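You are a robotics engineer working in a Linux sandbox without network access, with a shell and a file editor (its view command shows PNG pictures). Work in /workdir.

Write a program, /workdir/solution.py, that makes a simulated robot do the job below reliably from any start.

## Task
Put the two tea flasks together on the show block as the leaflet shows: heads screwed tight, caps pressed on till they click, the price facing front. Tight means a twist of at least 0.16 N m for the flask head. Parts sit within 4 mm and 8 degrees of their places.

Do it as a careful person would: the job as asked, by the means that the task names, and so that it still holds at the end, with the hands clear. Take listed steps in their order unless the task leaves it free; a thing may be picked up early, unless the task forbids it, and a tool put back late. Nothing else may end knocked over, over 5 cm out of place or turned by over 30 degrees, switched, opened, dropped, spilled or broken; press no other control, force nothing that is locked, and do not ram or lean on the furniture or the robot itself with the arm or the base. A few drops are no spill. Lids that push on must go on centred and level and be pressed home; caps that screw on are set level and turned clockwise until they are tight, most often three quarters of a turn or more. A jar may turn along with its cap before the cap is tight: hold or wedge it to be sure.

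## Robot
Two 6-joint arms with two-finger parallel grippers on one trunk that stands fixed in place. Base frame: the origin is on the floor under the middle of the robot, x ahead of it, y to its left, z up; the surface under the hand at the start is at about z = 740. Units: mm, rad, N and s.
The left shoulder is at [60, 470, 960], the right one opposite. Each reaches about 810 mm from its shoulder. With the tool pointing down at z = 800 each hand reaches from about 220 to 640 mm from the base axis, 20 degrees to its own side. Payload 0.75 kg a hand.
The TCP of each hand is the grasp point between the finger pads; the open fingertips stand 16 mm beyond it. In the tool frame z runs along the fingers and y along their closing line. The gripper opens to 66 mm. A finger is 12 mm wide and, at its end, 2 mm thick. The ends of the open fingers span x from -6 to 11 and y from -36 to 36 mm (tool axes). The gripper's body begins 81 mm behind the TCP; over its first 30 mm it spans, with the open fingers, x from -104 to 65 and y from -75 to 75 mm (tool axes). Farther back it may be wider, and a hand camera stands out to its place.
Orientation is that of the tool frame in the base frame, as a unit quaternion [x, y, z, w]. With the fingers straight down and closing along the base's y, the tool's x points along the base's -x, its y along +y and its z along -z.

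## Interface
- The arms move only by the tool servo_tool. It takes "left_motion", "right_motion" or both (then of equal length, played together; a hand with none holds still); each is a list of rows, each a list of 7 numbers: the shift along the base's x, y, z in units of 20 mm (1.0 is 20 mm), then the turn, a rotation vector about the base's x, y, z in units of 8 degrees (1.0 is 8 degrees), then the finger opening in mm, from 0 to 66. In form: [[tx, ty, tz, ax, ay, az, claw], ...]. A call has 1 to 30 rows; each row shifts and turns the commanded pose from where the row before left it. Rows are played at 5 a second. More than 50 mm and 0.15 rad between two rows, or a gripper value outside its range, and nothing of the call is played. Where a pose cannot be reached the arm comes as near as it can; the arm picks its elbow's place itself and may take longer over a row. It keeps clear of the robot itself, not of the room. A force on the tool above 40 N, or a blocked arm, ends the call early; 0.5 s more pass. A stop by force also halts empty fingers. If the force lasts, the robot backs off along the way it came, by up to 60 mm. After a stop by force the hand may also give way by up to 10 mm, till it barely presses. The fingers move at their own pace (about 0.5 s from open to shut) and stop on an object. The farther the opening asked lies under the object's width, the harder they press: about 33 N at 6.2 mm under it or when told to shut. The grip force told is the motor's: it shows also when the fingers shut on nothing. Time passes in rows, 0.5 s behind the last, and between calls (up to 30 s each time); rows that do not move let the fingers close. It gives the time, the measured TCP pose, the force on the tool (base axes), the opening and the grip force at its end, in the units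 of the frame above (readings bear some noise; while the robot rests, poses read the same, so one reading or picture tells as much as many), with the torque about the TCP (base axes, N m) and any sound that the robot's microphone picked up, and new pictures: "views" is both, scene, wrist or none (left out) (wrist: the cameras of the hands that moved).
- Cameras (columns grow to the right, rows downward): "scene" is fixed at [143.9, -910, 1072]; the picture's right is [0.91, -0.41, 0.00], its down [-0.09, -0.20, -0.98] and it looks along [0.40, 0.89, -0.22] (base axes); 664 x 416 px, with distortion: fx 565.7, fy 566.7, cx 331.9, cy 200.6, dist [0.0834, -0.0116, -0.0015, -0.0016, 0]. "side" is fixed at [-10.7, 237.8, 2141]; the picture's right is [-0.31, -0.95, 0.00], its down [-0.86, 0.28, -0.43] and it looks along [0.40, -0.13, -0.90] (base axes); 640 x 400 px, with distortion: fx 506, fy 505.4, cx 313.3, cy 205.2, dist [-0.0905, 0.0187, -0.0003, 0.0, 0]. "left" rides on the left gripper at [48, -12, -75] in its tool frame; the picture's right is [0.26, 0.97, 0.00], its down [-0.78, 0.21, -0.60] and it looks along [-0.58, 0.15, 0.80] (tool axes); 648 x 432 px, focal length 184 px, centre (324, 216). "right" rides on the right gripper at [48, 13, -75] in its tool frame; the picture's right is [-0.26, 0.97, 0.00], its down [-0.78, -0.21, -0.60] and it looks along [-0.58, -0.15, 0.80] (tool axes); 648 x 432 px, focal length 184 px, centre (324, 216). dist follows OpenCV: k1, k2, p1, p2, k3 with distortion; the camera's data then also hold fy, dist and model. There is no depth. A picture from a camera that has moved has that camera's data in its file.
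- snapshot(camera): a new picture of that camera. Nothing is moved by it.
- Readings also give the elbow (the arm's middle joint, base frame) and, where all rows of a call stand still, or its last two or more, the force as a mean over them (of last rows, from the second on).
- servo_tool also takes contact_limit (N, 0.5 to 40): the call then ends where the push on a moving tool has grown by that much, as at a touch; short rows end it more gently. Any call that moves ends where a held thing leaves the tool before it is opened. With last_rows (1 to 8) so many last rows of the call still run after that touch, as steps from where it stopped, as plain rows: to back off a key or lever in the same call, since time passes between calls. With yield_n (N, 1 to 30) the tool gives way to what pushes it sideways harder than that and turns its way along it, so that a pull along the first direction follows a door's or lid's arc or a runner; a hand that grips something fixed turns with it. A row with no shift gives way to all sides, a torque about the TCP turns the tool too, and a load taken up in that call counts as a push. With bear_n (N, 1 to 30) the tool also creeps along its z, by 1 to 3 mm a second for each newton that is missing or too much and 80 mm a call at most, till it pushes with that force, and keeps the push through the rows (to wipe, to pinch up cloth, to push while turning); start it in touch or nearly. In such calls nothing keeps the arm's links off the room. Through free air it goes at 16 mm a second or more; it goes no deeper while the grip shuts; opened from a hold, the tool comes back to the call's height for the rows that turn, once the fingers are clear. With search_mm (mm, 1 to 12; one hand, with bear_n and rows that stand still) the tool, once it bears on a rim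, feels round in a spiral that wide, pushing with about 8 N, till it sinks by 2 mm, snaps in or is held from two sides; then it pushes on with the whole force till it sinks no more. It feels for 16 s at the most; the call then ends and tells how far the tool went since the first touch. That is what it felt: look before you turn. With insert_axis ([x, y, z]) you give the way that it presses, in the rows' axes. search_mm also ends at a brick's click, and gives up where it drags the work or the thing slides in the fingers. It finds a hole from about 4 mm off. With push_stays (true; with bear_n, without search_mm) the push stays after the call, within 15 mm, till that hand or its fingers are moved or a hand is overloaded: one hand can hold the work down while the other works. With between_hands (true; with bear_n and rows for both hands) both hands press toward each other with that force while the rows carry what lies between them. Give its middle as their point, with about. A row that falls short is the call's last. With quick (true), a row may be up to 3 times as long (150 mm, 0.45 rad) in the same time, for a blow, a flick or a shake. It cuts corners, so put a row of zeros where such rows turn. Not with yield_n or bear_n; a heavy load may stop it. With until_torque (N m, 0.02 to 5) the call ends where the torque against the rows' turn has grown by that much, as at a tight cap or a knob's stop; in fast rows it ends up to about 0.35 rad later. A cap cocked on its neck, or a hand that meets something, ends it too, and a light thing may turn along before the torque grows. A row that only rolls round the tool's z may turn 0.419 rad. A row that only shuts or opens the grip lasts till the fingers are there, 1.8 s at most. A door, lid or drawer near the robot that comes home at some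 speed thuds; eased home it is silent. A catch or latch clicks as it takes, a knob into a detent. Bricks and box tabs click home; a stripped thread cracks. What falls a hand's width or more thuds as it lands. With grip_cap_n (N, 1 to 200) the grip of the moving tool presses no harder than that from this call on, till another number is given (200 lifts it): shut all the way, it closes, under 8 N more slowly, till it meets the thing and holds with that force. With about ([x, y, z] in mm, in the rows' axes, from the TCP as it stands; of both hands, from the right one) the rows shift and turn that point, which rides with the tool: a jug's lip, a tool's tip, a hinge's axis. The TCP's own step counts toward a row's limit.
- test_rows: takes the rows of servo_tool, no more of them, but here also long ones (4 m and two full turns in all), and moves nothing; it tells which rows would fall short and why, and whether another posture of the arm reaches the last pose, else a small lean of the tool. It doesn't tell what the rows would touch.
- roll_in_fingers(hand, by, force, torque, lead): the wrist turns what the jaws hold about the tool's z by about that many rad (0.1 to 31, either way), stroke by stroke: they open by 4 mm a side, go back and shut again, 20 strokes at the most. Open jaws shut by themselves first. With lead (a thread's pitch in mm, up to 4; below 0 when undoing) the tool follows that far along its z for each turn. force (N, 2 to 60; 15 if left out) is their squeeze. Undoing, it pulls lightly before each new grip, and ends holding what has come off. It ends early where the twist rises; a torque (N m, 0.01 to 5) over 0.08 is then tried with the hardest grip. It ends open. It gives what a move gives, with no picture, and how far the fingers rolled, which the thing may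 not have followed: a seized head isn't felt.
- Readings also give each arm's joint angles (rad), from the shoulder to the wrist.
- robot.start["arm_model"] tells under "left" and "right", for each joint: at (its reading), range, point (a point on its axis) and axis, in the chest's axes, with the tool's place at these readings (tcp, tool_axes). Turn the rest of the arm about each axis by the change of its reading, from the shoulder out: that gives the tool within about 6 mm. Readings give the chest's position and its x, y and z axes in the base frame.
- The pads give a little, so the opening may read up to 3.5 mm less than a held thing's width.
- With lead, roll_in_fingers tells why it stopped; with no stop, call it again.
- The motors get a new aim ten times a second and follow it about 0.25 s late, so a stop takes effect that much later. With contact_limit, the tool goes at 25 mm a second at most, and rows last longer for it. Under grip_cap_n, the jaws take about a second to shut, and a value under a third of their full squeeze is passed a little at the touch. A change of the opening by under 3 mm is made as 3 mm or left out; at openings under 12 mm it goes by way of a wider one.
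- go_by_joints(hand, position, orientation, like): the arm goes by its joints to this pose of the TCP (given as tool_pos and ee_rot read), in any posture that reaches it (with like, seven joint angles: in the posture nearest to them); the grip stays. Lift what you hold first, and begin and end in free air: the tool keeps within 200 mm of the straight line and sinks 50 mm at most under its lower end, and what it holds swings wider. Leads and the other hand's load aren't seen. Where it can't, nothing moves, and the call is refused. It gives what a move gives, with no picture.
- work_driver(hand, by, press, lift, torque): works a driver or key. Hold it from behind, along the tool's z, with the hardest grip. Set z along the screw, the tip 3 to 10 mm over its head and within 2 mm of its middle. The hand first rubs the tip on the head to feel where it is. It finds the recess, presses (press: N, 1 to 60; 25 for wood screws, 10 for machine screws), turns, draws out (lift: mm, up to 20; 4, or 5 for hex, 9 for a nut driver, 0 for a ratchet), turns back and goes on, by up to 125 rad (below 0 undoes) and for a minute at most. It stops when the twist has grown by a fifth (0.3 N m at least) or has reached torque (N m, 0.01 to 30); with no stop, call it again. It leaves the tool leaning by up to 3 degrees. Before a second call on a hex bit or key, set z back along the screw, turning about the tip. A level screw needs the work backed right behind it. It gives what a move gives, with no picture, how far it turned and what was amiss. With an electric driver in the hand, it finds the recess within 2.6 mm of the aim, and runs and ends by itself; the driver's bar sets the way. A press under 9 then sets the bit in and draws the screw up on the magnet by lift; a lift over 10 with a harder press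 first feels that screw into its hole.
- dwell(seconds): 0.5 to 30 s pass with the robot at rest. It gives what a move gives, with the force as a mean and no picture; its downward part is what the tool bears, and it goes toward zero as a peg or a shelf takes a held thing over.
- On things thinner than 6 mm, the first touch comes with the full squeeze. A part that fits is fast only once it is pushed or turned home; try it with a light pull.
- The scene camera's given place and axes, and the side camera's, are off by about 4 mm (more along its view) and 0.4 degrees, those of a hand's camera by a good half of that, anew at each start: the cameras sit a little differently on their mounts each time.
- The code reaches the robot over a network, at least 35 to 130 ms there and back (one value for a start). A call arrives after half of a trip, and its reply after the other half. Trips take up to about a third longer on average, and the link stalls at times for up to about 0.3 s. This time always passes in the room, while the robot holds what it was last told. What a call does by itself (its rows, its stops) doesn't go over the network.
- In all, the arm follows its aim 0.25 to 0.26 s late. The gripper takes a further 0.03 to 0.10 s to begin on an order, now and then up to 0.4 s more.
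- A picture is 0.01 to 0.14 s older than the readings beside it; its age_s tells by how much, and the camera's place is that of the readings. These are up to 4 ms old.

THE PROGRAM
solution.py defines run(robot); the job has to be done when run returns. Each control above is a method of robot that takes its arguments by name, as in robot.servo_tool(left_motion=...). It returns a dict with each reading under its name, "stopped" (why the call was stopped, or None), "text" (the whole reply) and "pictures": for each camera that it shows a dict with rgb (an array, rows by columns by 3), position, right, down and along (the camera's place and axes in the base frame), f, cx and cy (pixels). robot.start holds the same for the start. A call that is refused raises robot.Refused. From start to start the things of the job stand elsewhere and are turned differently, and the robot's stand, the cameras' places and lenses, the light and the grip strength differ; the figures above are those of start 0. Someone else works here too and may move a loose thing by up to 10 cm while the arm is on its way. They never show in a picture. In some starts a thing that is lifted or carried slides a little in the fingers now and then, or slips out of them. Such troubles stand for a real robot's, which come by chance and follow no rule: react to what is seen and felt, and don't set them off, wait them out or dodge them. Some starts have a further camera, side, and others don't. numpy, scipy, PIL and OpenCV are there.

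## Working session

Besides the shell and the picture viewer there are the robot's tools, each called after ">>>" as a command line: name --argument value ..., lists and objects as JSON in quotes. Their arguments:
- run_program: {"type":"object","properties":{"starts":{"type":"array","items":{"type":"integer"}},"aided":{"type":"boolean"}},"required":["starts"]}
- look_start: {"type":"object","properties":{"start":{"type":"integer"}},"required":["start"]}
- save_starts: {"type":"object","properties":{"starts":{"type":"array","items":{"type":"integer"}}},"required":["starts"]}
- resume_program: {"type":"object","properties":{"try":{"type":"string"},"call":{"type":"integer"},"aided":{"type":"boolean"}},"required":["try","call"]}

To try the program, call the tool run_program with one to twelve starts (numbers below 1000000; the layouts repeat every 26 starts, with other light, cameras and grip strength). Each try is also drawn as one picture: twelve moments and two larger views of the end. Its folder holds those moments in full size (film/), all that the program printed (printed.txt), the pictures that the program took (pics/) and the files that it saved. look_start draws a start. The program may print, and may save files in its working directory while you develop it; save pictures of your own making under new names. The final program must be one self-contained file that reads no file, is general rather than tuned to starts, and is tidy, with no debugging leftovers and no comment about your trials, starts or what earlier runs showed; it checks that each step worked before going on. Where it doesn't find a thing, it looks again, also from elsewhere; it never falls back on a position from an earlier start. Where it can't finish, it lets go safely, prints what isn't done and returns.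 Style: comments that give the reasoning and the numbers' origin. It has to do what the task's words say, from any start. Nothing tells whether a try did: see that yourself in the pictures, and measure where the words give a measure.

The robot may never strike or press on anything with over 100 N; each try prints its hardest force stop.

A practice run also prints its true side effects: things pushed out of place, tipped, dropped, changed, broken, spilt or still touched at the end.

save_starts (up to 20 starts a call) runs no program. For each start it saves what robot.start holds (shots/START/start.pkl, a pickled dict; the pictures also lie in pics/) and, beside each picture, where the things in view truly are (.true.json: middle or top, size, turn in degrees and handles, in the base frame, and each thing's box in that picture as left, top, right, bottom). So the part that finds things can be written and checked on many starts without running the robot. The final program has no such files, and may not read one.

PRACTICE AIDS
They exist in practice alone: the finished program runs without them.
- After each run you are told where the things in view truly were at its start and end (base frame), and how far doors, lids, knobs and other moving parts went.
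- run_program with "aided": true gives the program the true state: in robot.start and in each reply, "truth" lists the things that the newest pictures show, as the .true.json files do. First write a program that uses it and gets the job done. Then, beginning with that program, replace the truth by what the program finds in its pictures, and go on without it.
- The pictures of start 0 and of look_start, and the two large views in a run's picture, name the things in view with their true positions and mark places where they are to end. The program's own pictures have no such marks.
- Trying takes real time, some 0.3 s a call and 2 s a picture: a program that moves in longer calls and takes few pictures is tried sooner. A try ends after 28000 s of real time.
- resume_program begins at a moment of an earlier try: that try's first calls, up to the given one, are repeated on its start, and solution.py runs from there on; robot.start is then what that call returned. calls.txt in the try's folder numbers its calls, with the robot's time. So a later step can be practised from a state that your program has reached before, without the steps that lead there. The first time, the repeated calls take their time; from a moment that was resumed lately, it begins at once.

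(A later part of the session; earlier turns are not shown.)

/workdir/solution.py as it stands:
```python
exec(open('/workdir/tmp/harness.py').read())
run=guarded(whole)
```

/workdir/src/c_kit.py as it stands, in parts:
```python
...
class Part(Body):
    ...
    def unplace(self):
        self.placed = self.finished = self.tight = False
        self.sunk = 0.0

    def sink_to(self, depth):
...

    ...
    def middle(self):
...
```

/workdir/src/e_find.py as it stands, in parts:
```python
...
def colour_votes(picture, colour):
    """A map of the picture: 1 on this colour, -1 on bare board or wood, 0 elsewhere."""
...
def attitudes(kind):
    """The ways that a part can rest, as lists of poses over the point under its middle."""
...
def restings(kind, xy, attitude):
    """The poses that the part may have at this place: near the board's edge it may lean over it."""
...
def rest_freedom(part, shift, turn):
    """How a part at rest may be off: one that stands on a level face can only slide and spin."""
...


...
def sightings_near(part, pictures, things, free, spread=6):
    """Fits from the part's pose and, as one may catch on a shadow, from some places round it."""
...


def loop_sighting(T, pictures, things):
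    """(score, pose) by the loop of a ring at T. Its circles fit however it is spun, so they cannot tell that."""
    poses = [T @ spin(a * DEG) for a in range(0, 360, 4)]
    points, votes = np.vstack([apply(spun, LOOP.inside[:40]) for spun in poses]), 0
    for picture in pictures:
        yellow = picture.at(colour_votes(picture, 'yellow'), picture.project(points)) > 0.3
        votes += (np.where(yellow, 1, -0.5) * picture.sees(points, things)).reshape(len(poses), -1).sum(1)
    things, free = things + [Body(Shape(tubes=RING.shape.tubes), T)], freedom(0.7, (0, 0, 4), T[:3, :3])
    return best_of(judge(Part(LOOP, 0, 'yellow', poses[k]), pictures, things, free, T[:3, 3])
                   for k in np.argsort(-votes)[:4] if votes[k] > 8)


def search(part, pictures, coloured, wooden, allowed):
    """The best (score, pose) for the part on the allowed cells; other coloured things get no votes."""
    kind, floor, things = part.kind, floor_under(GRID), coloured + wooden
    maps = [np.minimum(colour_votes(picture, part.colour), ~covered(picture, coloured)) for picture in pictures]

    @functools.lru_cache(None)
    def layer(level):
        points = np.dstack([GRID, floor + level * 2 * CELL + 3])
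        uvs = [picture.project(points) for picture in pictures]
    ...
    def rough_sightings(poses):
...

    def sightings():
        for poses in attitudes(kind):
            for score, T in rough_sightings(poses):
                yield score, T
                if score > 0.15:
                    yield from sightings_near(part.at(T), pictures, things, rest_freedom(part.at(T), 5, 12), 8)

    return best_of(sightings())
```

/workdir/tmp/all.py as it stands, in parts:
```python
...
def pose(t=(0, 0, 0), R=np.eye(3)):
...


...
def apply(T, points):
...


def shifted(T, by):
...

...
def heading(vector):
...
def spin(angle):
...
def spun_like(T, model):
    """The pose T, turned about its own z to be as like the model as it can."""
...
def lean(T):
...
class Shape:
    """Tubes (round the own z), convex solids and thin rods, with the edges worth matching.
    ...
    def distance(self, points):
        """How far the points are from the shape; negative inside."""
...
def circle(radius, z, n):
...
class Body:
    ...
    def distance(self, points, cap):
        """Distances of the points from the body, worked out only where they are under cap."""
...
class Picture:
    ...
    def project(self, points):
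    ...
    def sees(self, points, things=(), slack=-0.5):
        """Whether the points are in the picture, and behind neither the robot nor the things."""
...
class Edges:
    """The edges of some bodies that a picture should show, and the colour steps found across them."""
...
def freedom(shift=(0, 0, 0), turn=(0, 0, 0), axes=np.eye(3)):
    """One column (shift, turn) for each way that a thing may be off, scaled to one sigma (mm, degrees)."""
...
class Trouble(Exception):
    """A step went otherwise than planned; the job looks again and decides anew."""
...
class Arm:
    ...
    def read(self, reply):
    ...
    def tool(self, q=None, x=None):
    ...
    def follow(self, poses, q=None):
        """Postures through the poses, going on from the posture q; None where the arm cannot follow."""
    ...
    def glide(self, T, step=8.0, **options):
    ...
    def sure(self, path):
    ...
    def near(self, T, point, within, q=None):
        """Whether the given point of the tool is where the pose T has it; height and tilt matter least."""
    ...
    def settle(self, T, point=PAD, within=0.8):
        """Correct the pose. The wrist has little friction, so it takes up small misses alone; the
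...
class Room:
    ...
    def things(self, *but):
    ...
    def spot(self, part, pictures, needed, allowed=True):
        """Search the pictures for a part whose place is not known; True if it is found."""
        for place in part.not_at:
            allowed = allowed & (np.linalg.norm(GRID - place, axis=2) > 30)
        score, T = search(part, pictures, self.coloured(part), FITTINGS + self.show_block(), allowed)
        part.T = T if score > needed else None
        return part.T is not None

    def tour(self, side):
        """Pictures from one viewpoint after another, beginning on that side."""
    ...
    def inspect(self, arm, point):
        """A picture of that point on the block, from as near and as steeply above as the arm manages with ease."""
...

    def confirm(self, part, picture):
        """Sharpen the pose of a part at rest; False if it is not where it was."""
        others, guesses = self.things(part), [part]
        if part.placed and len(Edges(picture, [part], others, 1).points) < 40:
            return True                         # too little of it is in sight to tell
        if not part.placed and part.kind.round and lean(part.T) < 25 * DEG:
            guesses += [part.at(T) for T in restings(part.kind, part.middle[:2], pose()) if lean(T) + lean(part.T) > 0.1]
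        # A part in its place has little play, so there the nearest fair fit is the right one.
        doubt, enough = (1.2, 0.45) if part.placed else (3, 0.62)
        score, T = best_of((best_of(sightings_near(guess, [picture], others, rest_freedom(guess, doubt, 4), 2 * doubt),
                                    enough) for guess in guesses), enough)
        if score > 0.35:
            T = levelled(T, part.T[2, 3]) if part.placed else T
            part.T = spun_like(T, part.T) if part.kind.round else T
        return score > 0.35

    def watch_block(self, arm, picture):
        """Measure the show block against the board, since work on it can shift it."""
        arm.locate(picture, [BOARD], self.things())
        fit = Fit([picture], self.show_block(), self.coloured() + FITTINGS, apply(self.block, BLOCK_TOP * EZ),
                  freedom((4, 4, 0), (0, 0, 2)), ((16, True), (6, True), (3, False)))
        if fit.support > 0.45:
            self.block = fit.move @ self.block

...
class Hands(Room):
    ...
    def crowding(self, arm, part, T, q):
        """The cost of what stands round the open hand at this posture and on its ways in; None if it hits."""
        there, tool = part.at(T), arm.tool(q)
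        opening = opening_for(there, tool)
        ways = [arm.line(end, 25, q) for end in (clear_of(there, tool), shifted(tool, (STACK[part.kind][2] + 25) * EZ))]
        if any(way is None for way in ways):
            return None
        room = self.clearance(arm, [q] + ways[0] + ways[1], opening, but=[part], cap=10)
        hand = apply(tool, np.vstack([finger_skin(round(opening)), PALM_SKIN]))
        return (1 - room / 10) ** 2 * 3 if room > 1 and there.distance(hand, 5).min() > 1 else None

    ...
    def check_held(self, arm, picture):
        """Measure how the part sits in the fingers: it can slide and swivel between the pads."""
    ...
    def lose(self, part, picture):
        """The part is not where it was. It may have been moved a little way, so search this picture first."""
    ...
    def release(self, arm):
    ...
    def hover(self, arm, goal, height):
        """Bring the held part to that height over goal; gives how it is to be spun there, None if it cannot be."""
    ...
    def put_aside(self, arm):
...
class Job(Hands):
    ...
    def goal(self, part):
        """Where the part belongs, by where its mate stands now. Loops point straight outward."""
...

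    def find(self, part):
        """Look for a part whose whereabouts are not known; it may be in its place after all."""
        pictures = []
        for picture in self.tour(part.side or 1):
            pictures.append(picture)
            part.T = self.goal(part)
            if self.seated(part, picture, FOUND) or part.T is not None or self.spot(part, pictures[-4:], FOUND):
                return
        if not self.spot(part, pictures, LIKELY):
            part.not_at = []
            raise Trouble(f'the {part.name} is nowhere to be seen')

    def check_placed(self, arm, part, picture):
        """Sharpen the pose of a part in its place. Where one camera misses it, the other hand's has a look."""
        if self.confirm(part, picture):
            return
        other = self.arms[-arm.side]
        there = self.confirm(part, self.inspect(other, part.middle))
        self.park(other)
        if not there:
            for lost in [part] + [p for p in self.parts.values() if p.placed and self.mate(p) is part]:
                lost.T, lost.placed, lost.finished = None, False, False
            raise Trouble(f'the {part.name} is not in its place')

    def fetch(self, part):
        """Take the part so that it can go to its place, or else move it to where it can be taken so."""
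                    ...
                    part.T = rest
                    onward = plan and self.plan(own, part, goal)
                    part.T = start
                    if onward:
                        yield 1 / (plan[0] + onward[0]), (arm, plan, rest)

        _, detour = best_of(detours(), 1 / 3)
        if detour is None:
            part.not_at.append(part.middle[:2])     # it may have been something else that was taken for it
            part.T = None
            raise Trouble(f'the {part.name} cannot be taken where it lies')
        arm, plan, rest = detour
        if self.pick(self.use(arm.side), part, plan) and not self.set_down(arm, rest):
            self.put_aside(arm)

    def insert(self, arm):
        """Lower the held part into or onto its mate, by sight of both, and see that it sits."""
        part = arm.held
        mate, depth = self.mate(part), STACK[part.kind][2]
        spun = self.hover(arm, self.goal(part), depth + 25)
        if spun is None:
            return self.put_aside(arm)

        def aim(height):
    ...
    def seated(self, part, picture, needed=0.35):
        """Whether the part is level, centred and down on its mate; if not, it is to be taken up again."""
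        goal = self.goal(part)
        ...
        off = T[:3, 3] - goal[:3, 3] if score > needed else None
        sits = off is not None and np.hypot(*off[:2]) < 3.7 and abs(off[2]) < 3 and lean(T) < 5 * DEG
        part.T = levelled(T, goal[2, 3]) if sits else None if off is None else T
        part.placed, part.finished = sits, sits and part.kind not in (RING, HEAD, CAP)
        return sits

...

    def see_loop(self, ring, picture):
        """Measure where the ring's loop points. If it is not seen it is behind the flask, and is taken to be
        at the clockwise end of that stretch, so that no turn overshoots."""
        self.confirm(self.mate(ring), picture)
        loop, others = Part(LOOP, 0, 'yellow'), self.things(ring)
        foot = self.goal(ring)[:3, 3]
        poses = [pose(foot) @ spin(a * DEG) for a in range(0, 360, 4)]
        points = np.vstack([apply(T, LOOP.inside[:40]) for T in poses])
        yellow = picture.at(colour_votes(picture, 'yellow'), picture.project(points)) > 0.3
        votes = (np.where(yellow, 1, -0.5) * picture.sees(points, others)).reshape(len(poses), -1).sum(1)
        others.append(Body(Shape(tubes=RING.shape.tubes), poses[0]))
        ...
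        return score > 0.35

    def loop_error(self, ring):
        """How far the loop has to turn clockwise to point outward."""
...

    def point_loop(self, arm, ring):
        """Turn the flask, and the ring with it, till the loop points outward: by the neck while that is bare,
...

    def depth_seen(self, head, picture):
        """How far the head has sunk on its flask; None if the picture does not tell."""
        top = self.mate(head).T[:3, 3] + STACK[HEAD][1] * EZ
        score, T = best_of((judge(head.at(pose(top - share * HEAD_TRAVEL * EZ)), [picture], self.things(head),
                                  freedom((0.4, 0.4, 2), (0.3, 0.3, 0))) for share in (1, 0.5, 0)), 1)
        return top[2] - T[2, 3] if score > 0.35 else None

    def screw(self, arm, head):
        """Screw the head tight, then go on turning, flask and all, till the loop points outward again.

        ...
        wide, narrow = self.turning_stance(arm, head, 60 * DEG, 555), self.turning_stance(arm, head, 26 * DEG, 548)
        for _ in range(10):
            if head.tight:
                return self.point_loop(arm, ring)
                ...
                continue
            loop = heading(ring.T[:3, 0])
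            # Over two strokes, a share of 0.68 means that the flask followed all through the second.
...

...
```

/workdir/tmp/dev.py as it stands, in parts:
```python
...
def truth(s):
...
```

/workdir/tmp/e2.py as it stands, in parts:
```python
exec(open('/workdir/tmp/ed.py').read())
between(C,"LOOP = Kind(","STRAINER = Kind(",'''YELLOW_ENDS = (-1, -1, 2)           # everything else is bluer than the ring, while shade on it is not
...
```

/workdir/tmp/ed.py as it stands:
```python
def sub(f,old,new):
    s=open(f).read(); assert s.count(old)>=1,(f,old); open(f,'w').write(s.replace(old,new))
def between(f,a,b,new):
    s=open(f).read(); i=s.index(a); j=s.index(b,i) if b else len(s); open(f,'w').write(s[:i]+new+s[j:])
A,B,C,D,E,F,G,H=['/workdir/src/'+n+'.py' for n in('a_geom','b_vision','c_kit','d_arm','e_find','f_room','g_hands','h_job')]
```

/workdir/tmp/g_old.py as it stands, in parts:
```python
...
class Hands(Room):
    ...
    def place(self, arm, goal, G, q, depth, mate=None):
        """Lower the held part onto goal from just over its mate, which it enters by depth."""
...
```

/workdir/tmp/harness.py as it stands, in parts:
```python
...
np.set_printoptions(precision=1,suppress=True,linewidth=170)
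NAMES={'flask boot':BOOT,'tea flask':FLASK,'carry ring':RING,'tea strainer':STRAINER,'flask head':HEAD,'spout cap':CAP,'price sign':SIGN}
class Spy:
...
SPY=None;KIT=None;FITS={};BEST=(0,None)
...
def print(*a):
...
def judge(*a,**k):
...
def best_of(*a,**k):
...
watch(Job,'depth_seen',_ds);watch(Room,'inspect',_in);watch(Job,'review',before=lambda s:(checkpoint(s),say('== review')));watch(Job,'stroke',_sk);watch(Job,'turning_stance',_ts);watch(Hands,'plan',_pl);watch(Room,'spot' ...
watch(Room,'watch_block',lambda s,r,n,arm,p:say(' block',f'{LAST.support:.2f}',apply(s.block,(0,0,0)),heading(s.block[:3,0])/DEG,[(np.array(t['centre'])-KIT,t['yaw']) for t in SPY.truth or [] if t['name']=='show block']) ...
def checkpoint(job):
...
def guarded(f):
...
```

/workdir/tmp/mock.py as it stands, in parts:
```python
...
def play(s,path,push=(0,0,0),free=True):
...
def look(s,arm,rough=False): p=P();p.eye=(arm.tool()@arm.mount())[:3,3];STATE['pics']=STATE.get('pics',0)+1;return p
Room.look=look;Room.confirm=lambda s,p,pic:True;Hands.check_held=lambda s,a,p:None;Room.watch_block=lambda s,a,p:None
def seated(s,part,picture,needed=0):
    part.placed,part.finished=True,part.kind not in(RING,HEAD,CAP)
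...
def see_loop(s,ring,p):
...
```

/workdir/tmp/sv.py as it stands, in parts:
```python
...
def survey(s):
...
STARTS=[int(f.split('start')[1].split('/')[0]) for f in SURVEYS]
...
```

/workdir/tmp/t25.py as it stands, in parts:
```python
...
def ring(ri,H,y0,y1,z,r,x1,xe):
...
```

```bash
cd /workdir; cat > tmp/e3.py <<'EOF'
exec(open('/workdir/tmp/ed.py').read())
# 1: a held part is known to fit in the hand
sub(G,'''        return (1 - room / 10) ** 2 * 3 if room > 1 and there.distance(hand, 5).min() > 1 else None''',
'''        fits = arm.held or there.distance(hand, 5).min() > 1
        return (1 - room / 10) ** 2 * 3 if room > 1 and fits else None''')
# 2: the ring's spin
between(E,"def loop_sighting(","def search(",'''def by_loop(ring, pictures, things):
    """(score, pose) of a ring spun to where its loop is seen; its circles fit however it is spun."""
    poses = [ring.T @ spin(a * DEG) for a in range(0, 360, 4)]
    points, votes = np.vstack([apply(T, LOOP.inside[:40]) for T in poses]), 0
    for picture in pictures:
        yellow = picture.at(colour_votes(picture, 'yellow'), picture.project(points)) > 0.3
        votes += (np.where(yellow, 1, -0.5) * picture.sees(points, things)).reshape(len(poses), -1).sum(1)
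    free, foot, band = freedom(0.7, (0, 0, 4), ring.T[:3, :3]), ring.T[:3, 3], Body(Shape(RING.shape.tubes), ring.T)
    score, T = best_of(judge(Part(LOOP, 0, 'yellow', poses[k]), pictures, things + [band], free, foot)
                       for k in np.argsort(-votes)[:4] if votes[k] > 8)
    # The whole ring then shows how much of the loop's offset is the ring's play.
    return score, judge(ring.at(T), pictures, things, free, foot, False)[1] if score > 0.35 else ring.T


''')
between(E,"    def sightings():","",'''    def sightings():
        for poses in attitudes(kind):
            for score, T in rough_sightings(poses):
                yield score, T
                if score > 0.15:
                    yield from sightings_near(part.at(T), pictures, things, rest_freedom(part.at(T), 5, 12), 8)

    def has_room(T):
        return T is not None and all((thing.distance(apply(T, kind.inside), 1) < -1).mean() < 0.15 for thing in coloured)

    score, T = best_of(sighting for sighting in sightings() if has_room(sighting[1]))
    return score, by_loop(part.at(T), pictures, things)[1] if kind is RING and score else T
''')
sub(F,"(np.linalg.norm(GRID - place, axis=2) > 30)","(np.linalg.norm(GRID - place, axis=2) > 50)")
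between(F,"    def confirm(self","    def watch_block(",'''    def confirm(self, part, picture, needed=0.35):
        """Sharpen the pose of a part at rest; False if it is not where it was."""
        others, guesses = self.things(part), [part]
        if part.placed and len(Edges(picture, [part], others, 1).points) < 40:
            return True                         # too little of it is in sight to tell
        if not part.placed and part.kind.round and lean(part.T) < 25 * DEG:
            guesses += [part.at(T) for T in restings(part.kind, part.middle[:2], pose()) if lean(T) + lean(part.T) > 0.1]
        # A part in its place has little play, so there the nearest fair fit is the right one.
        doubt, enough = (1.5, 0.5) if part.placed else (3, 0.62)
        score, T = best_of((best_of(sightings_near(guess, [picture], others, rest_freedom(guess, doubt, 4), 2 * doubt),
                                    enough) for guess in guesses), enough)
        if score <= needed:
            return False
        if part.placed:                         # what is stacked there stands on one axis, seen or not
            for other in self.parts.values():
                if other.placed and other.side == part.side:
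                    other.T = pose(np.r_[T[:2, 3], other.T[2, 3]], other.T[:3, :3])
        elif part.kind is RING:
            part.T = by_loop(part.at(T), [picture], others)[1]
        else:
            part.T = spun_like(T, part.T) if part.kind.round else T
        return True

''')
sub(C,"self.placed = self.finished = self.tight = False","self.offered = self.placed = self.threaded = self.tight = self.finished = False")
# 7
between(H,"    def find(self","    def check_placed(",'''    def find(self, part):
        """Look for a part whose whereabouts are not known; one that was offered up may be in its place."""
        pictures = []
        for picture in self.tour(part.side or 1):
            pictures.append(picture)
            if part.offered:                    # a bare neck or seat passes for the part with scores up to 0.53
                part.T = self.goal(part)
                self.seated(part, picture, 0.56)
            if part.T is not None or self.spot(part, pictures[-4:], FOUND):
                return
        if not self.spot(part, pictures, LIKELY):
            part.not_at = []
            raise Trouble(f'the {part.name} is nowhere to be seen')

''')
# 3, 4
between(H,"    def see_loop(self","    def loop_error(",'''    def see_loop(self, ring, picture):
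        """Measure where the ring's loop points. If it is not seen it is behind the flask, and is taken to be
        at the clockwise end of that stretch, so that no turn overshoots."""
        head = self.parts[HEAD, ring.side]
        self.confirm(head if head.placed else self.mate(ring), picture)
        score, T = by_loop(ring.at(self.goal(ring)), [picture], self.things(ring))
        ring.T = pose(T[:3, 3]) @ spin(heading(T[:3, 0]) if score > 0.35 else heading(T[:3, 3] - picture.eye) - HIDDEN)
        return score > 0.35

''')
between(H,"    def depth_seen(self","    def screw(",'''    def depth_seen(self, head, picture):
        """How far the head is seen to have sunk on its flask, to about a millimetre; 0 if it is not made out."""
        score, T = best_of(sightings_near(head, [picture], self.things(head), freedom(2, (0.3, 0.3, 0)), 3))
        return max(self.mate(head).T[2, 3] + STACK[HEAD][1] - T[2, 3], 0) if score > 0.35 else 0

''')
between(H,"        for _ in range(10):\n            if head.tight","            loop = heading(",'''        for attempt in range(10):
            if head.tight:
                return self.point_loop(arm, ring)
            if mark is None:                    # run the head down, or bring the loop round into sight
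                turn = self.turn(arm, head, wide, 2 * np.pi * max((HEAD_TRAVEL - head.sunk) / PITCH, 1 / 3), 14)
            else:                               # after a setback, keep farther from the force stop
                turn = self.turn(arm, head, narrow, 52 * DEG, max(24 - 2 * len(arm.shunned), 20))
            picture = self.inspect(arm, ring.middle)
            seen = self.see_loop(ring, picture)
            if not head.threaded:               # a head that is stuck cocked would take its flask along too
                depth = self.depth_seen(head, picture)
                head.threaded = depth > HEAD_TRAVEL - 2
                if not head.threaded:
                    head.sink_to(depth)
                    if attempt < 2:
                        continue
                    head.placed = False
                    raise Trouble(f'the thread of the {head.name} has not taken')
''')
sub(H,'''            part.not_at.append(part.middle[:2])     # it may have been something else that was taken for it
            part.T = None
''','''            picture = self.inspect(self.use(1 if part.middle[1] > 0 else -1), part.middle)
            if not self.confirm(part, picture, 0.55):   # something else may have been taken for it
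                self.lose(part, picture)
''')
between(H,"    def insert(self","    def seated(",'''    def line_up(self, arm, place):
        """Bring the held part to the pose place(), just over its mate, by sight of both."""
        part, mate = arm.held, self.mate(arm.held)
        for k in range(4):
            picture = self.look(arm)
            self.check_held(arm, picture)
            if mate:
                self.check_placed(arm, mate, picture)
            T, foot = place() @ inv(arm.in_hand), arm.in_hand[:3, 3]
            if k == 0:
                arm.glide(T, step=5)
            elif arm.near(T, foot, 0.9):
                return
            else:
                arm.settle(T, foot, 0.7)

    def insert(self, arm):
        """Lower the held part into or onto its mate, and see that it sits."""
        part, depth = arm.held, STACK[arm.held.kind][2]
        spun = self.hover(arm, self.goal(part), depth + 25)
        if spun is None:
            return self.put_aside(arm)
        part.offered = True
        self.line_up(arm, lambda: shifted(self.goal(part) @ spun, (depth + 6) * EZ))
        lined_up = arm.tool()

        def left_to_go(tool):
            return apply(tool, arm.in_hand[:3, 3])[2] - self.goal(part)[2, 3]

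        def lower(height, wiggle=0):
            T = shifted(lined_up, (height - left_to_go(lined_up)) * EZ)
            arm.glide(T, step=3, free=False)
            if wiggle:
                arm.play(arm.sure(arm.follow([shifted(T, by) for by in circle(wiggle, 0, 12)] + [T] * 2)), free=False)

        def enters(height):
            # The joints are so soft that a part which lands on the rim presses with a few newtons only.
            for wiggle in (0, 1.5, 3):
                lower(height, wiggle)
                self.check_held(arm, self.look(arm))
                if left_to_go(arm.tool()) < max(height, 0) + 3:
                    return True
            return False

        if not enters(depth - 8) or depth > 8 and part.kind is not STRAINER and not enters(-1.5):
            raise Trouble(f'the {part.name} does not go in')
        if part.kind is STRAINER:
            lower(2.5)          # the fingers on its rim meet the neck, so it slides the last bit by itself
        self.release(arm)
        part.T = self.goal(part) @ spun
        if not self.seated(part, self.look(arm)):
            raise Trouble(f'the {part.name} does not sit right')

''')
EOF
python3 tmp/e3.py; cat > tmp/signtest.py <<'EOF'
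exec(open('/workdir/tmp/harness.py').read())
def sg():
    T={t['name']:t for t in SPY.truth}
    if 'price sign' not in T or 'show block' not in T: return 'unseen'
    s,b=T['price sign'],T['show block'];c=np.subtract(s['centre'],b['centre'])
    return f"({c[0]+44.2:.0f},{c[1]:.0f} z{s['foot_top_z'][0]:.0f} t{s['tilt']} y{s['yaw']-b['yaw']:.0f})"
def trial(job,yaw,x,y):
    part=job.parts[SIGN,0];part.placed=False
    job.inspect(job.use(1),job.goal(part)[:3,3])
    for _ in range(3):
        job.fetch(part);arm=next((a for a in job.arms.values() if a.held),None)
        if arm: break
    job.hover(arm,job.goal(part),30)
    job.line_up(arm,lambda:job.goal(part)@pose((x,y,17.3))@spin(yaw*DEG));a=sg()
    T=arm.tool();arm.glide(shifted(T,(766-apply(T,arm.in_hand[:3,3])[2])*EZ),step=3,free=False)
    job.check_held(arm,job.look(arm));b=sg();z=apply(arm.tool(),arm.in_hand[:3,3])[2]
    job.release(arm);part.T=job.goal(part);ok=job.seated(part,job.look(arm))
    builtins.print(arm.name[0],yaw,x,y,a,b,f'{z:.1f}',sg(),ok)
    return part.T is not None
def work(job):
    for t in ((0,0,0),(2,0,0),(-2,0,0),(0,1.5,0),(0,-1.5,0),(0,0,1.5),(3,1,1),(-3,-1,-1)):
        if not trial(job,*t): break
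Job.work=work
run=guarded(whole)
EOF
cp tmp/signtest.py solution.py; python3 tmp/mock.py 36 41; python3 - <<'EOF'
exec(open('/workdir/tmp/sv.py').read())
for s in STARTS: print(s%26,survey(s)[2][:2],end='; ')
EOF
```

```text
leaflet 0.65 [168.62  15.71 746.  ]
36 robot s 942.4 169 pics 34 strokes cpu 95
leaflet 0.66 [164.3  -20.55 746.  ]
41 robot s 1020.9 176 pics 42 strokes cpu 48
0 [575.5   0. ]; 1 [575.5 -50. ]; 2 [575.5   0. ]; 3 [575.5 -50. ]; 4 [575.5 -50. ]; 5 [575.5 -50. ]; 6 [575.5  50. ]; 7 [575.5 -50. ]; 8 [575.5 -50. ]; 9 [575.5 -50. ]; 10 [575.5 -50. ]; 11 [575.5  50. ]; 12 [575.5 -50. ]; 13 [575.5 -50. ]; 14 [575.5  50. ]; 15 [625.5 -50. ]; 16 [575.5 -50. ]; 17 [575.5  50. ]; 18 [575.5 -50. ]; 19 [575.5   0. ]; 20 [625.5 -50. ]; 21 [575.5   0. ]; 22 [575.5  50. ]; 24 [575.5  50. ]; 
```

>>> run_program --starts '[52,54,58,41]' --aided true

```text
start 52: the program ran to its end; ended at 167 s after 97 calls; force stops 0; side effects: none; picture: runs/029_start52/film.png
truly, at the start (base frame, mm): flask boot middle [404.0, 378.0, 761.0], turned -73.0 degrees; tea flask middle [648.0, 217.0, 813.0], turned 51.0 degrees; tea strainer middle [561.0, 357.0, 773.0], turned 26.0 degrees; carry ring middle [484.0, 175.0, 759.0], turned 0.0 degrees; flask boot middle [323.0, -113.0, 753.0], turned 39.0 degrees; tea flask middle [634.0, -217.0, 813.0], turned 39.0 degrees; tea strainer middle [709.0, -303.0, 773.0], turned -123.0 degrees; carry ring middle [484.0, -175.0, 759.0], turned 0.0 degrees; price sign middle [428.0, 0.0, 772.0], turned -90.0 degrees; flask head middle [649.0, 393.0, 766.0], turned -23.0 degrees; spout cap middle [473.0, 370.0, 757.0], turned -90.0 degrees; flask head middle [659.0, -396.0, 766.0], turned 137.0 degrees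; spout cap middle [473.0, -370.0, 757.0], turned -90.0 degrees; blue kit board middle [553.0, 0.0, 750.0], turned -90.0 degrees; show block middle [576.0, 0.0, 760.0], turned -90.0 degrees
truly, at the end (base frame, mm): flask boot middle [404.0, 378.0, 761.0], turned -73.0 degrees; tea flask middle [648.0, 217.0, 813.0], turned 51.0 degrees; tea strainer middle [561.0, 357.0, 773.0], turned 26.0 degrees; carry ring middle [484.0, 175.0, 759.0], turned 0.0 degrees; flask boot middle [323.0, -113.0, 753.0], turned 39.0 degrees; tea flask middle [634.0, -217.0, 813.0], turned 39.0 degrees; tea strainer middle [709.0, -303.0, 773.0], turned -123.0 degrees; carry ring middle [484.0, -175.0, 759.0], turned 0.0 degrees; price sign middle [550.0, 0.0, 769.0], turned -94.0 degrees; flask head middle [649.0, 393.0, 766.0], turned -23.0 degrees; spout cap middle [473.0, 370.0, 757.0], turned -90.0 degrees; flask head middle [659.0, -396.0, 766.0], turned 137.0 degrees; spout cap middle [473.0, -370.0, 757.0], turned -90.0 degrees; show block middle [576.0, 0.0, 760.0], turned -90.0 degrees; blue kit board middle [553.0, 0.0, 750.0], turned -90.0 degrees; flask leaflet middle [833.0, 0.0, 873.0], turned -90.0 degrees
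r 0 0 0 (-1,-1 z775 t2 y1) (0,-1 z768 t1 y1) 767.7 (0,1 z760 t3 y0) True
r 2 0 0 (1,0 z776 t2 y2) (4,3 z772 t1 y3) 771.5 (18,0 z760 t108 y-4) False
[97 166s] Done: both flasks and the price sign stand on the show block.

start 54: the program ran to its end; ended at 395 s after 232 calls; force stops 0; side effects: none; picture: runs/029_start54/film.png
truly, at the start (base frame, mm): flask boot middle [368.0, 189.0, 758.0], turned 103.0 degrees; tea flask middle [651.0, 192.0, 813.0], turned 77.0 degrees; tea strainer middle [548.0, 352.0, 773.0], turned -124.0 degrees; carry ring middle [484.0, 175.0, 759.0], turned 0.0 degrees; flask boot middle [473.0, -275.0, 761.0], turned -90.0 degrees; tea flask middle [654.0, -210.0, 813.0], turned 64.0 degrees; tea strainer middle [557.0, -410.0, 773.0], turned -98.0 degrees; carry ring middle [484.0, -175.0, 759.0], turned 0.0 degrees; price sign middle [428.0, 0.0, 772.0], turned -90.0 degrees; flask head middle [643.0, 380.0, 766.0], turned -90.0 degrees; spout cap middle [473.0, 370.0, 757.0], turned -90.0 degrees; flask head middle [655.0, -395.0, 766.0], turned 178.0 degrees; spout cap middle [463.0, -380.0, 757.0], turned -122.0 degrees; blue kit board middle [553.0, 0.0, 750.0], turned -90.0 degrees; show block middle [576.0, 0.0, 760.0], turned -90.0 degrees
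truly, at the end (base frame, mm): flask boot middle [368.0, 189.0, 758.0], turned 103.0 degrees; tea flask middle [651.0, 192.0, 813.0], turned 77.0 degrees; tea strainer middle [548.0, 352.0, 773.0], turned -124.0 degrees; carry ring middle [484.0, 175.0, 759.0], turned 0.0 degrees; flask boot middle [473.0, -275.0, 761.0], turned -90.0 degrees; tea flask middle [654.0, -210.0, 813.0], turned 64.0 degrees; tea strainer middle [557.0, -410.0, 773.0], turned -98.0 degrees; carry ring middle [484.0, -175.0, 759.0], turned 0.0 degrees; price sign middle [566.0, 5.0, 767.0], turned -79.0 degrees; flask head middle [643.0, 380.0, 766.0], turned -90.0 degrees; spout cap middle [473.0, 370.0, 757.0], turned -90.0 degrees; flask head middle [655.0, -395.0, 766.0], turned 178.0 degrees; spout cap middle [463.0, -380.0, 757.0], turned -122.0 degrees; blue kit board middle [553.0, 0.0, 750.0], turned -90.0 degrees; show block middle [575.0, -3.0, 760.0], turned -90.0 degrees; flask leaflet middle [833.0, 0.0, 873.0], turned -90.0 degrees
r 0 0 0 (0,0 z780 t2 y2) (0,0 z769 t4 y2) 768.5 (1,0 z760 t5 y0) True
l 2 0 0 (0,1 z777 t2 y1) (1,-2 z770 t3 y1) 769.0 (-2,0 z760 t3 y0) True
r -2 0 0 (1,0 z778 t2 y-1) (1,-1 z768 t2 y-1) 767.9 (-1,-1 z760 t3 y0) True
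r 0 1.5 0 (2,-2 z774 t2 y1) (1,-1 z767 t4 y0) 767.1 (1,-1 z760 t5 y0) True
r 0 -1.5 0 (-1,0 z781 t3 y2) (0,0 z770 t3 y2) 768.7 (-2,-1 z760 t3 y0) True
r 0 0 1.5 (0,1 z779 t2 y1) (1,2 z770 t2 y1) 769.2 (1,0 z760 t5 y0) True
r 3 1 1 (1,2 z777 t2 y5) (2,4 z772 t2 y5) 771.2 (35,8 z760 t87 y11) False
[232 394s] Done: both flasks and the price sign stand on the show block.

start 58: the program ran to its end; ended at 194 s after 142 calls; force stops 0; side effects: none; picture: runs/029_start58/film.png
truly, at the start (base frame, mm): flask boot middle [388.0, 407.0, 761.0], turned 137.0 degrees; tea flask middle [643.0, 250.0, 813.0], turned -90.0 degrees; tea strainer middle [570.0, 424.0, 773.0], turned -156.0 degrees; carry ring middle [484.0, 225.0, 759.0], turned 0.0 degrees; flask boot middle [384.0, -97.0, 761.0], turned -61.0 degrees; tea flask middle [663.0, -135.0, 813.0], turned -120.0 degrees; tea strainer middle [605.0, -232.0, 773.0], turned -29.0 degrees; carry ring middle [484.0, -125.0, 759.0], turned 0.0 degrees; price sign middle [428.0, 50.0, 772.0], turned -90.0 degrees; flask head middle [643.0, 430.0, 766.0], turned -90.0 degrees; spout cap middle [473.0, 420.0, 757.0], turned -90.0 degrees; flask head middle [643.0, -330.0, 766.0], turned -90.0 degrees; spout cap middle [473.0, -320.0, 757.0], turned -90.0 degrees; blue kit board middle [553.0, 50.0, 750.0], turned -90.0 degrees; show block middle [576.0, 50.0, 760.0], turned -90.0 degrees
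truly, at the end (base frame, mm): flask boot middle [388.0, 407.0, 761.0], turned 137.0 degrees; tea flask middle [643.0, 250.0, 813.0], turned -90.0 degrees; tea strainer middle [570.0, 424.0, 773.0], turned -156.0 degrees; carry ring middle [484.0, 225.0, 759.0], turned 0.0 degrees; flask boot middle [384.0, -97.0, 761.0], turned -61.0 degrees; tea flask middle [663.0, -135.0, 813.0], turned -120.0 degrees; tea strainer middle [605.0, -232.0, 773.0], turned -29.0 degrees; carry ring middle [484.0, -125.0, 759.0], turned 0.0 degrees; price sign middle [562.0, 51.0, 767.0], turned -90.0 degrees; flask head middle [643.0, 430.0, 766.0], turned -90.0 degrees; spout cap middle [473.0, 420.0, 757.0], turned -90.0 degrees; flask head middle [643.0, -330.0, 766.0], turned -90.0 degrees; spout cap middle [473.0, -320.0, 757.0], turned -90.0 degrees; show block middle [575.0, 50.0, 760.0], turned -90.0 degrees; blue kit board middle [553.0, 50.0, 750.0], turned -90.0 degrees; flask leaflet middle [836.0, 25.0, 873.0], turned -91.0 degrees
l 0 0 0 (1,0 z776 t2 y-1) (0,0 z765 t4 y-1) 764.8 (0,1 z760 t3 y0) True
l 2 0 0 (0,1 z775 t1 y1) (0,0 z768 t2 y1) 767.6 (1,0 z760 t5 y0) True
l -2 0 0 (0,1 z774 t2 y-3) (0,1 z770 t3 y-3) 769.3 (-2,0 z760 t2 y0) True
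l 0 1.5 0 (2,1 z776 t2 y-1) (4,0 z772 t2 y-1) 772.1 (31,1 z760 t77 y0) False
>", line 69, in g
  File "/workdir/src/g_hands.py", line 85, in plan
    for G in grasps(part):
             ~~~~~~^^^^^^
  File "/workdir/src/g_hands.py", line 18, in grasps
    if lean(part.T) < 45 * DEG:
       ~~~~^^^^^^^^
  File "/workdir/src/a_geom.py", line 91, in lean
    return angle_between(T[:3, 2], EZ)
                         ~^^^^^^^
TypeError: 'NoneType' object is not subscriptable

start 41: the program ran to its end; ended at 419 s after 264 calls; force stops 0; side effects: none; picture: runs/029_start41/film.png
truly, at the start (base frame, mm): flask boot middle [444.0, 360.0, 761.0], turned 4.0 degrees; tea flask middle [693.0, 150.0, 813.0], turned -90.0 degrees; tea strainer middle [626.0, 322.0, 773.0], turned 117.0 degrees; carry ring middle [534.0, 125.0, 759.0], turned 0.0 degrees; flask boot middle [412.0, -293.0, 758.0], turned 178.0 degrees; tea flask middle [693.0, -250.0, 813.0], turned -90.0 degrees; tea strainer middle [599.0, -307.0, 773.0], turned 94.0 degrees; carry ring middle [534.0, -225.0, 759.0], turned 0.0 degrees; price sign middle [478.0, -50.0, 772.0], turned -90.0 degrees; flask head middle [693.0, 330.0, 766.0], turned -90.0 degrees; spout cap middle [523.0, 320.0, 757.0], turned -90.0 degrees; flask head middle [693.0, -430.0, 766.0], turned -90.0 degrees; spout cap middle [529.0, -438.0, 757.0], turned 54.0 degrees; blue kit board middle [603.0, -50.0, 750.0], turned -90.0 degrees; show block middle [625.0, -50.0, 760.0], turned -90.0 degrees
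truly, at the end (base frame, mm): flask boot middle [444.0, 360.0, 761.0], turned 4.0 degrees; tea flask middle [693.0, 150.0, 813.0], turned -90.0 degrees; tea strainer middle [626.0, 322.0, 773.0], turned 117.0 degrees; carry ring middle [534.0, 125.0, 759.0], turned 0.0 degrees; flask boot middle [412.0, -293.0, 758.0], turned 178.0 degrees; tea flask middle [693.0, -250.0, 813.0], turned -90.0 degrees; tea strainer middle [599.0, -307.0, 773.0], turned 94.0 degrees; carry ring middle [534.0, -225.0, 759.0], turned 0.0 degrees; price sign middle [551.0, -53.0, 757.0], turned -91.0 degrees; flask head middle [693.0, 330.0, 766.0], turned -90.0 degrees; spout cap middle [523.0, 320.0, 757.0], turned -90.0 degrees; flask head middle [693.0, -430.0, 766.0], turned -90.0 degrees; spout cap middle [529.0, -438.0, 757.0], turned 54.0 degrees; blue kit board middle [603.0, -50.0, 750.0], turned -90.0 degrees; show block middle [626.0, -51.0, 760.0], turned -90.0 degrees; flask leaflet middle [886.0, -72.0, 873.0], turned -90.0 degrees
r 0 0 0 (1,0 z776 t2 y0) (0,-1 z769 t2 y1) 768.5 (1,-1 z760 t5 y0) True
r 2 0 0 (-1,0 z777 t1 y2) (1,-1 z769 t3 y2) 768.4 (1,0 z760 t5 y0) True
r -2 0 0 (0,-1 z778 t2 y-2) (0,-1 z769 t3 y-1) 768.3 (-2,-1 z760 t3 y0) True
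r 0 1.5 0 (2,-1 z776 t1 y0) (1,-1 z766 t4 y0) 766.1 (-2,-1 z760 t5 y0) False
r 0 -1.5 0 (-2,-1 z775 t1 y0) (-1,-1 z768 t1 y0) 767.9 (-1,0 z760 t0 y0) True
r 0 0 1.5 (0,1 z777 t2 y0) (1,1 z769 t1 y0) 768.8 (0,0 z760 t2 y0) True
r 3 1 1 (1,0 z779 t2 y3) (4,0 z772 t1 y3) 771.4 (-31,-2 z748 t109 y-1) False
[264 419s] Done: both flasks and the price sign stand on the show block.
```

```bash
cd /workdir; cat > tmp/e4.py <<'EOF'
exec(open('/workdir/tmp/ed.py').read())
between(H,"    def line_up(self","    def seated(",'''    def line_up(self, arm, offset):
        """Bring the held part to that offset from its place, by sight of it and its mate; gives the tool's pose."""
        part, mate = arm.held, self.mate(arm.held)
        for k in range(4):
            picture = self.look(arm)
            self.check_held(arm, picture)
            if mate:
                self.check_placed(arm, mate, picture)
            T, foot = self.goal(part) @ offset @ inv(arm.in_hand), arm.in_hand[:3, 3]
            if k == 0:
                arm.glide(T, step=5)
            elif arm.near(T, foot, 0.9):
                break
            else:
                arm.settle(T, foot, 0.7)
        return arm.tool()

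    def lower(self, arm, lined_up, height, wiggle=0):
        """Lower the held part to that height over its place; gives the height at which it is then seen.
        The joints are so soft that a part which lands on a rim presses with a few newtons only."""
        def over(tool):
            return apply(tool, arm.in_hand[:3, 3])[2] - self.goal(arm.held)[2, 3]

        T = shifted(lined_up, (height - over(lined_up)) * EZ)
        arm.glide(T, step=3, free=False)
        if wiggle:
            arm.play(arm.sure(arm.follow([shifted(T, by) for by in circle(wiggle, 0, 12)] + [T] * 2)), free=False)
        self.check_held(arm, self.look(arm))
        return over(arm.tool())

    def onto_mate(self, arm, spun):
        """Lower a part the first 8 mm, then all the way; True if it got there."""
        kind, depth = arm.held.kind, STACK[arm.held.kind][2]
        lined_up = self.line_up(arm, shifted(spun, (depth + 6) * EZ))
        # The fingers on a strainer's rim meet the neck, so it slides the last bit by itself.
        heights = [depth - 8] + [2.5 if kind is STRAINER else -1.5] * (depth > 8)
        return all(any(self.lower(arm, lined_up, height, wiggle) < max(height, 0) + (6 if height == 2.5 else 3)
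                       for wiggle in (0, 1.5, 3)) for height in heights)

    def into_slot(self, arm):
        """Lower the sign between its slot's sloping lips. Held, it jams there at a degree of twist; let go, it
        slides home. From the top of a lip it would fall over, so it has to be seen well below their ridge."""
        depth = STACK[SIGN][2]
        for across in (-0.7, -1.5, 0.3, -2.3, 1.2):     # the hand drifts a little outward as it sinks
            lined_up = self.line_up(arm, pose((across, 0, depth + 6)))
            if self.lower(arm, lined_up, depth - 7) < depth - 1.8:
                return True
            arm.glide(shifted(lined_up, 12 * EZ))
        return False

    def insert(self, arm):
        """Put the held part in its place, and see that it sits."""
        part = arm.held
        spun = self.hover(arm, self.goal(part), STACK[part.kind][2] + 25)
        if spun is None:
            return self.put_aside(arm)
        part.offered = True
        if not (self.into_slot(arm) if part.kind is SIGN else self.onto_mate(arm, spun)):
            raise Trouble(f'the {part.name} does not go in')
        self.release(arm)
        part.T = self.goal(part) @ spun
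        if not self.seated(part, self.look(arm)):
            raise Trouble(f'the {part.name} does not sit right')

''')
sub(H,'''        sits = off is not None and np.hypot(*off[:2]) < 3.7 and abs(off[2]) < 3 and lean(T) < 5 * DEG
''','''        leeway = (7.5 if part.kind is SIGN else 5) * DEG    # the sign leans by up to 5 degrees in its slot
        sits = off is not None and np.hypot(*off[:2]) < 3.7 and abs(off[2]) < 3 and lean(T) < leeway
''')
between(H,"        heights = [depth - 8]","    def into_slot",'''        stages = [(depth - 8, max(depth - 8, 0) + 3), (2.5, 9) if kind is STRAINER else (-1.5, 3)]
        return all(any(self.lower(arm, lined_up, height, wiggle) < enough for wiggle in (0, 1.5, 3))
                   for height, enough in stages[:1 + (depth > 8)])

''')
EOF
python3 tmp/e4.py; python3 tmp/t38.py; ls shots | tr '\n' ' '; python3 - <<'EOF'
exec(open('/workdir/tmp/dev.py').read())
for s in range(26):
    th=truth(s);sg=[t for t in th if t['name']=='price sign']
    o=[]
    for t in th:
        if t['tilt']>25 and 'leaflet' not in t['name']:
            c=np.array(t['centre']);o.append(f"{t['name'].split()[-1]} {c} t{t['tilt']} y{t['yaw']} d{np.hypot(c[0]-60,abs(c[1])-470):.0f}")
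    if o: print(s,sg and sg[0]['centre'],o)
EOF
```

```text
028_start60 [-0.08 -0.48  0.27  0.93 -2.41 -2.56] [-523.13  517.47  959.45]
15 | 115
15 | 120
15 | 125
15 | 130 | c16.3 reach 580 q2 1.19 ways [1, 1] room -2.6 palm z 755 tip z 742
15 | 135 | c9.1 reach 570 q2 1.17 ways [1, 1] room -8.4 palm z 747 tip z 742 | c12.1 reach 575 q2 1.19 ways [1, 1] room -3.1 palm z 752 tip z 747
15 | 140 | c9.8 reach 566 q2 1.17 ways [1, 1] room -12.6 palm z 743 tip z 747 | c11.8 reach 562 q2 1.16 ways [1, 1] room -10.3 palm z 738 tip z 742
15 | 145 | c11.2 reach 560 q2 1.18 ways [1, 1] room -8.4 palm z 735 tip z 747 | c11.4 reach 556 q2 1.17 ways [1, 1] room -13.0 palm z 730 tip z 743
8 | 115
8 | 120
8 | 125 | c20.2 reach 584 q2 1.20 ways [1, 1] room -5.4 palm z 763 tip z 741
8 | 130 | c5.7 reach 573 q2 1.16 ways [1, 1] room -5.5 palm z 755 tip z 741 | c10.5 reach 578 q2 1.18 ways [1, 1] room -4.1 palm z 759 tip z 746
8 | 135 | c4.5 reach 568 q2 1.16 ways [1, 1] room -4.3 palm z 751 tip z 746 | c5.1 reach 564 q2 1.14 ways [1, 1] room -9.3 palm z 746 tip z 741
8 | 140 | c4.8 reach 560 q2 1.15 ways [1, 1] room -12.4 palm z 742 tip z 746 | c6.9 reach 560 q2 1.15 ways [1, 1] room -12.4 palm z 742 tip z 746
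8 | 145 | c6.0 reach 554 q2 1.15 ways [1, 1] room -9.3 palm z 734 tip z 746 | c6.1 reach 554 q2 1.15 ways [1, 1] room -9.3 palm z 734 tip z 746
028_start62 [-0.64  0.18 -0.05  1.87  0.31  1.22] [-515.57 -422.26  959.26]
15 | 115
15 | 120
15 | 125
15 | 130 | c10.5 reach 576 q2 1.18 ways [1, 1] room -0.3 palm z 752 tip z 740 | c13.1 reach 576 q2 1.18 ways [1, 1] room -0.3 palm z 752 tip z 740
15 | 135 | c7.6 reach 568 q2 1.16 ways [1, 1] room -6.3 palm z 744 tip z 740 | c9.0 reach 568 q2 1.16 ways [1, 1] room -6.3 palm z 744 tip z 740
15 | 140 | c8.0 reach 561 q2 1.16 ways [1, 1] room -7.8 palm z 735 tip z 740 | c8.5 reach 561 q2 1.16 ways [1, 1] room -7.8 palm z 735 tip z 740
15 | 145 | c8.6 reach 556 q2 1.17 ways [1, 1] room -16.2 palm z 727 tip z 741 | c10.3 reach 556 q2 1.17 ways [1, 1] room -16.2 palm z 727 tip z 741
8 | 115
8 | 120
8 | 125 | c11.1 reach 580 q2 1.18 ways [1, 1] room -1.4 palm z 760 tip z 739 | c14.3 reach 580 q2 1.18 ways [1, 1] room -1.4 palm z 760 tip z 739
8 | 130 | c3.8 reach 570 q2 1.15 ways [1, 1] room -1.3 palm z 751 tip z 739 | c6.3 reach 570 q2 1.15 ways [1, 1] room -1.3 palm z 751 tip z 739
8 | 135 | c4.5 reach 561 q2 1.14 ways [1, 1] room -5.7 palm z 743 tip z 739 | c5.5 reach 561 q2 1.14 ways [1, 1] room -5.7 palm z 743 tip z 739
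8 | 140 | c4.6 reach 555 q2 1.14 ways [1, 1] room -8.8 palm z 734 tip z 739 | c5.5 reach 555 q2 1.14 ways [1, 1] room -8.8 palm z 734 tip z 739
8 | 145 | c4.5 reach 550 q2 1.15 ways [1, 1] room -17.2 palm z 726 tip z 740 | c6.4 reach 550 q2 1.15 ways [1, 1] room -17.2 palm z 726 tip z 740
0 1 10 11 12 13 14 15 16 17 18 19 2 20 21 22 23 24 25 3 4 5 6 7 8 9 8 [428.0, -50.0, 772.0] ['strainer [771. 298. 758.] t84 y95.0 d732']
10 [428.0, -50.0, 772.0] ['strainer [ 775. -310.  758.] t85 y-90.0 d733']
21 [428.0, 0.0, 772.0] ['strainer [ 535. -483.  758.] t85 y-174.0 d475']
22 [428.0, 50.0, 772.0] ['strainer [778. 350. 758.] t85 y-84.0 d728']
24 [428.0, 50.0, 772.0] ['strainer [ 578. -427.  758.] t85 y-17.0 d520']
25 [428.0, 50.0, 772.0] ['strainer [771. 358. 758.] t84 y80.0 d720']
```

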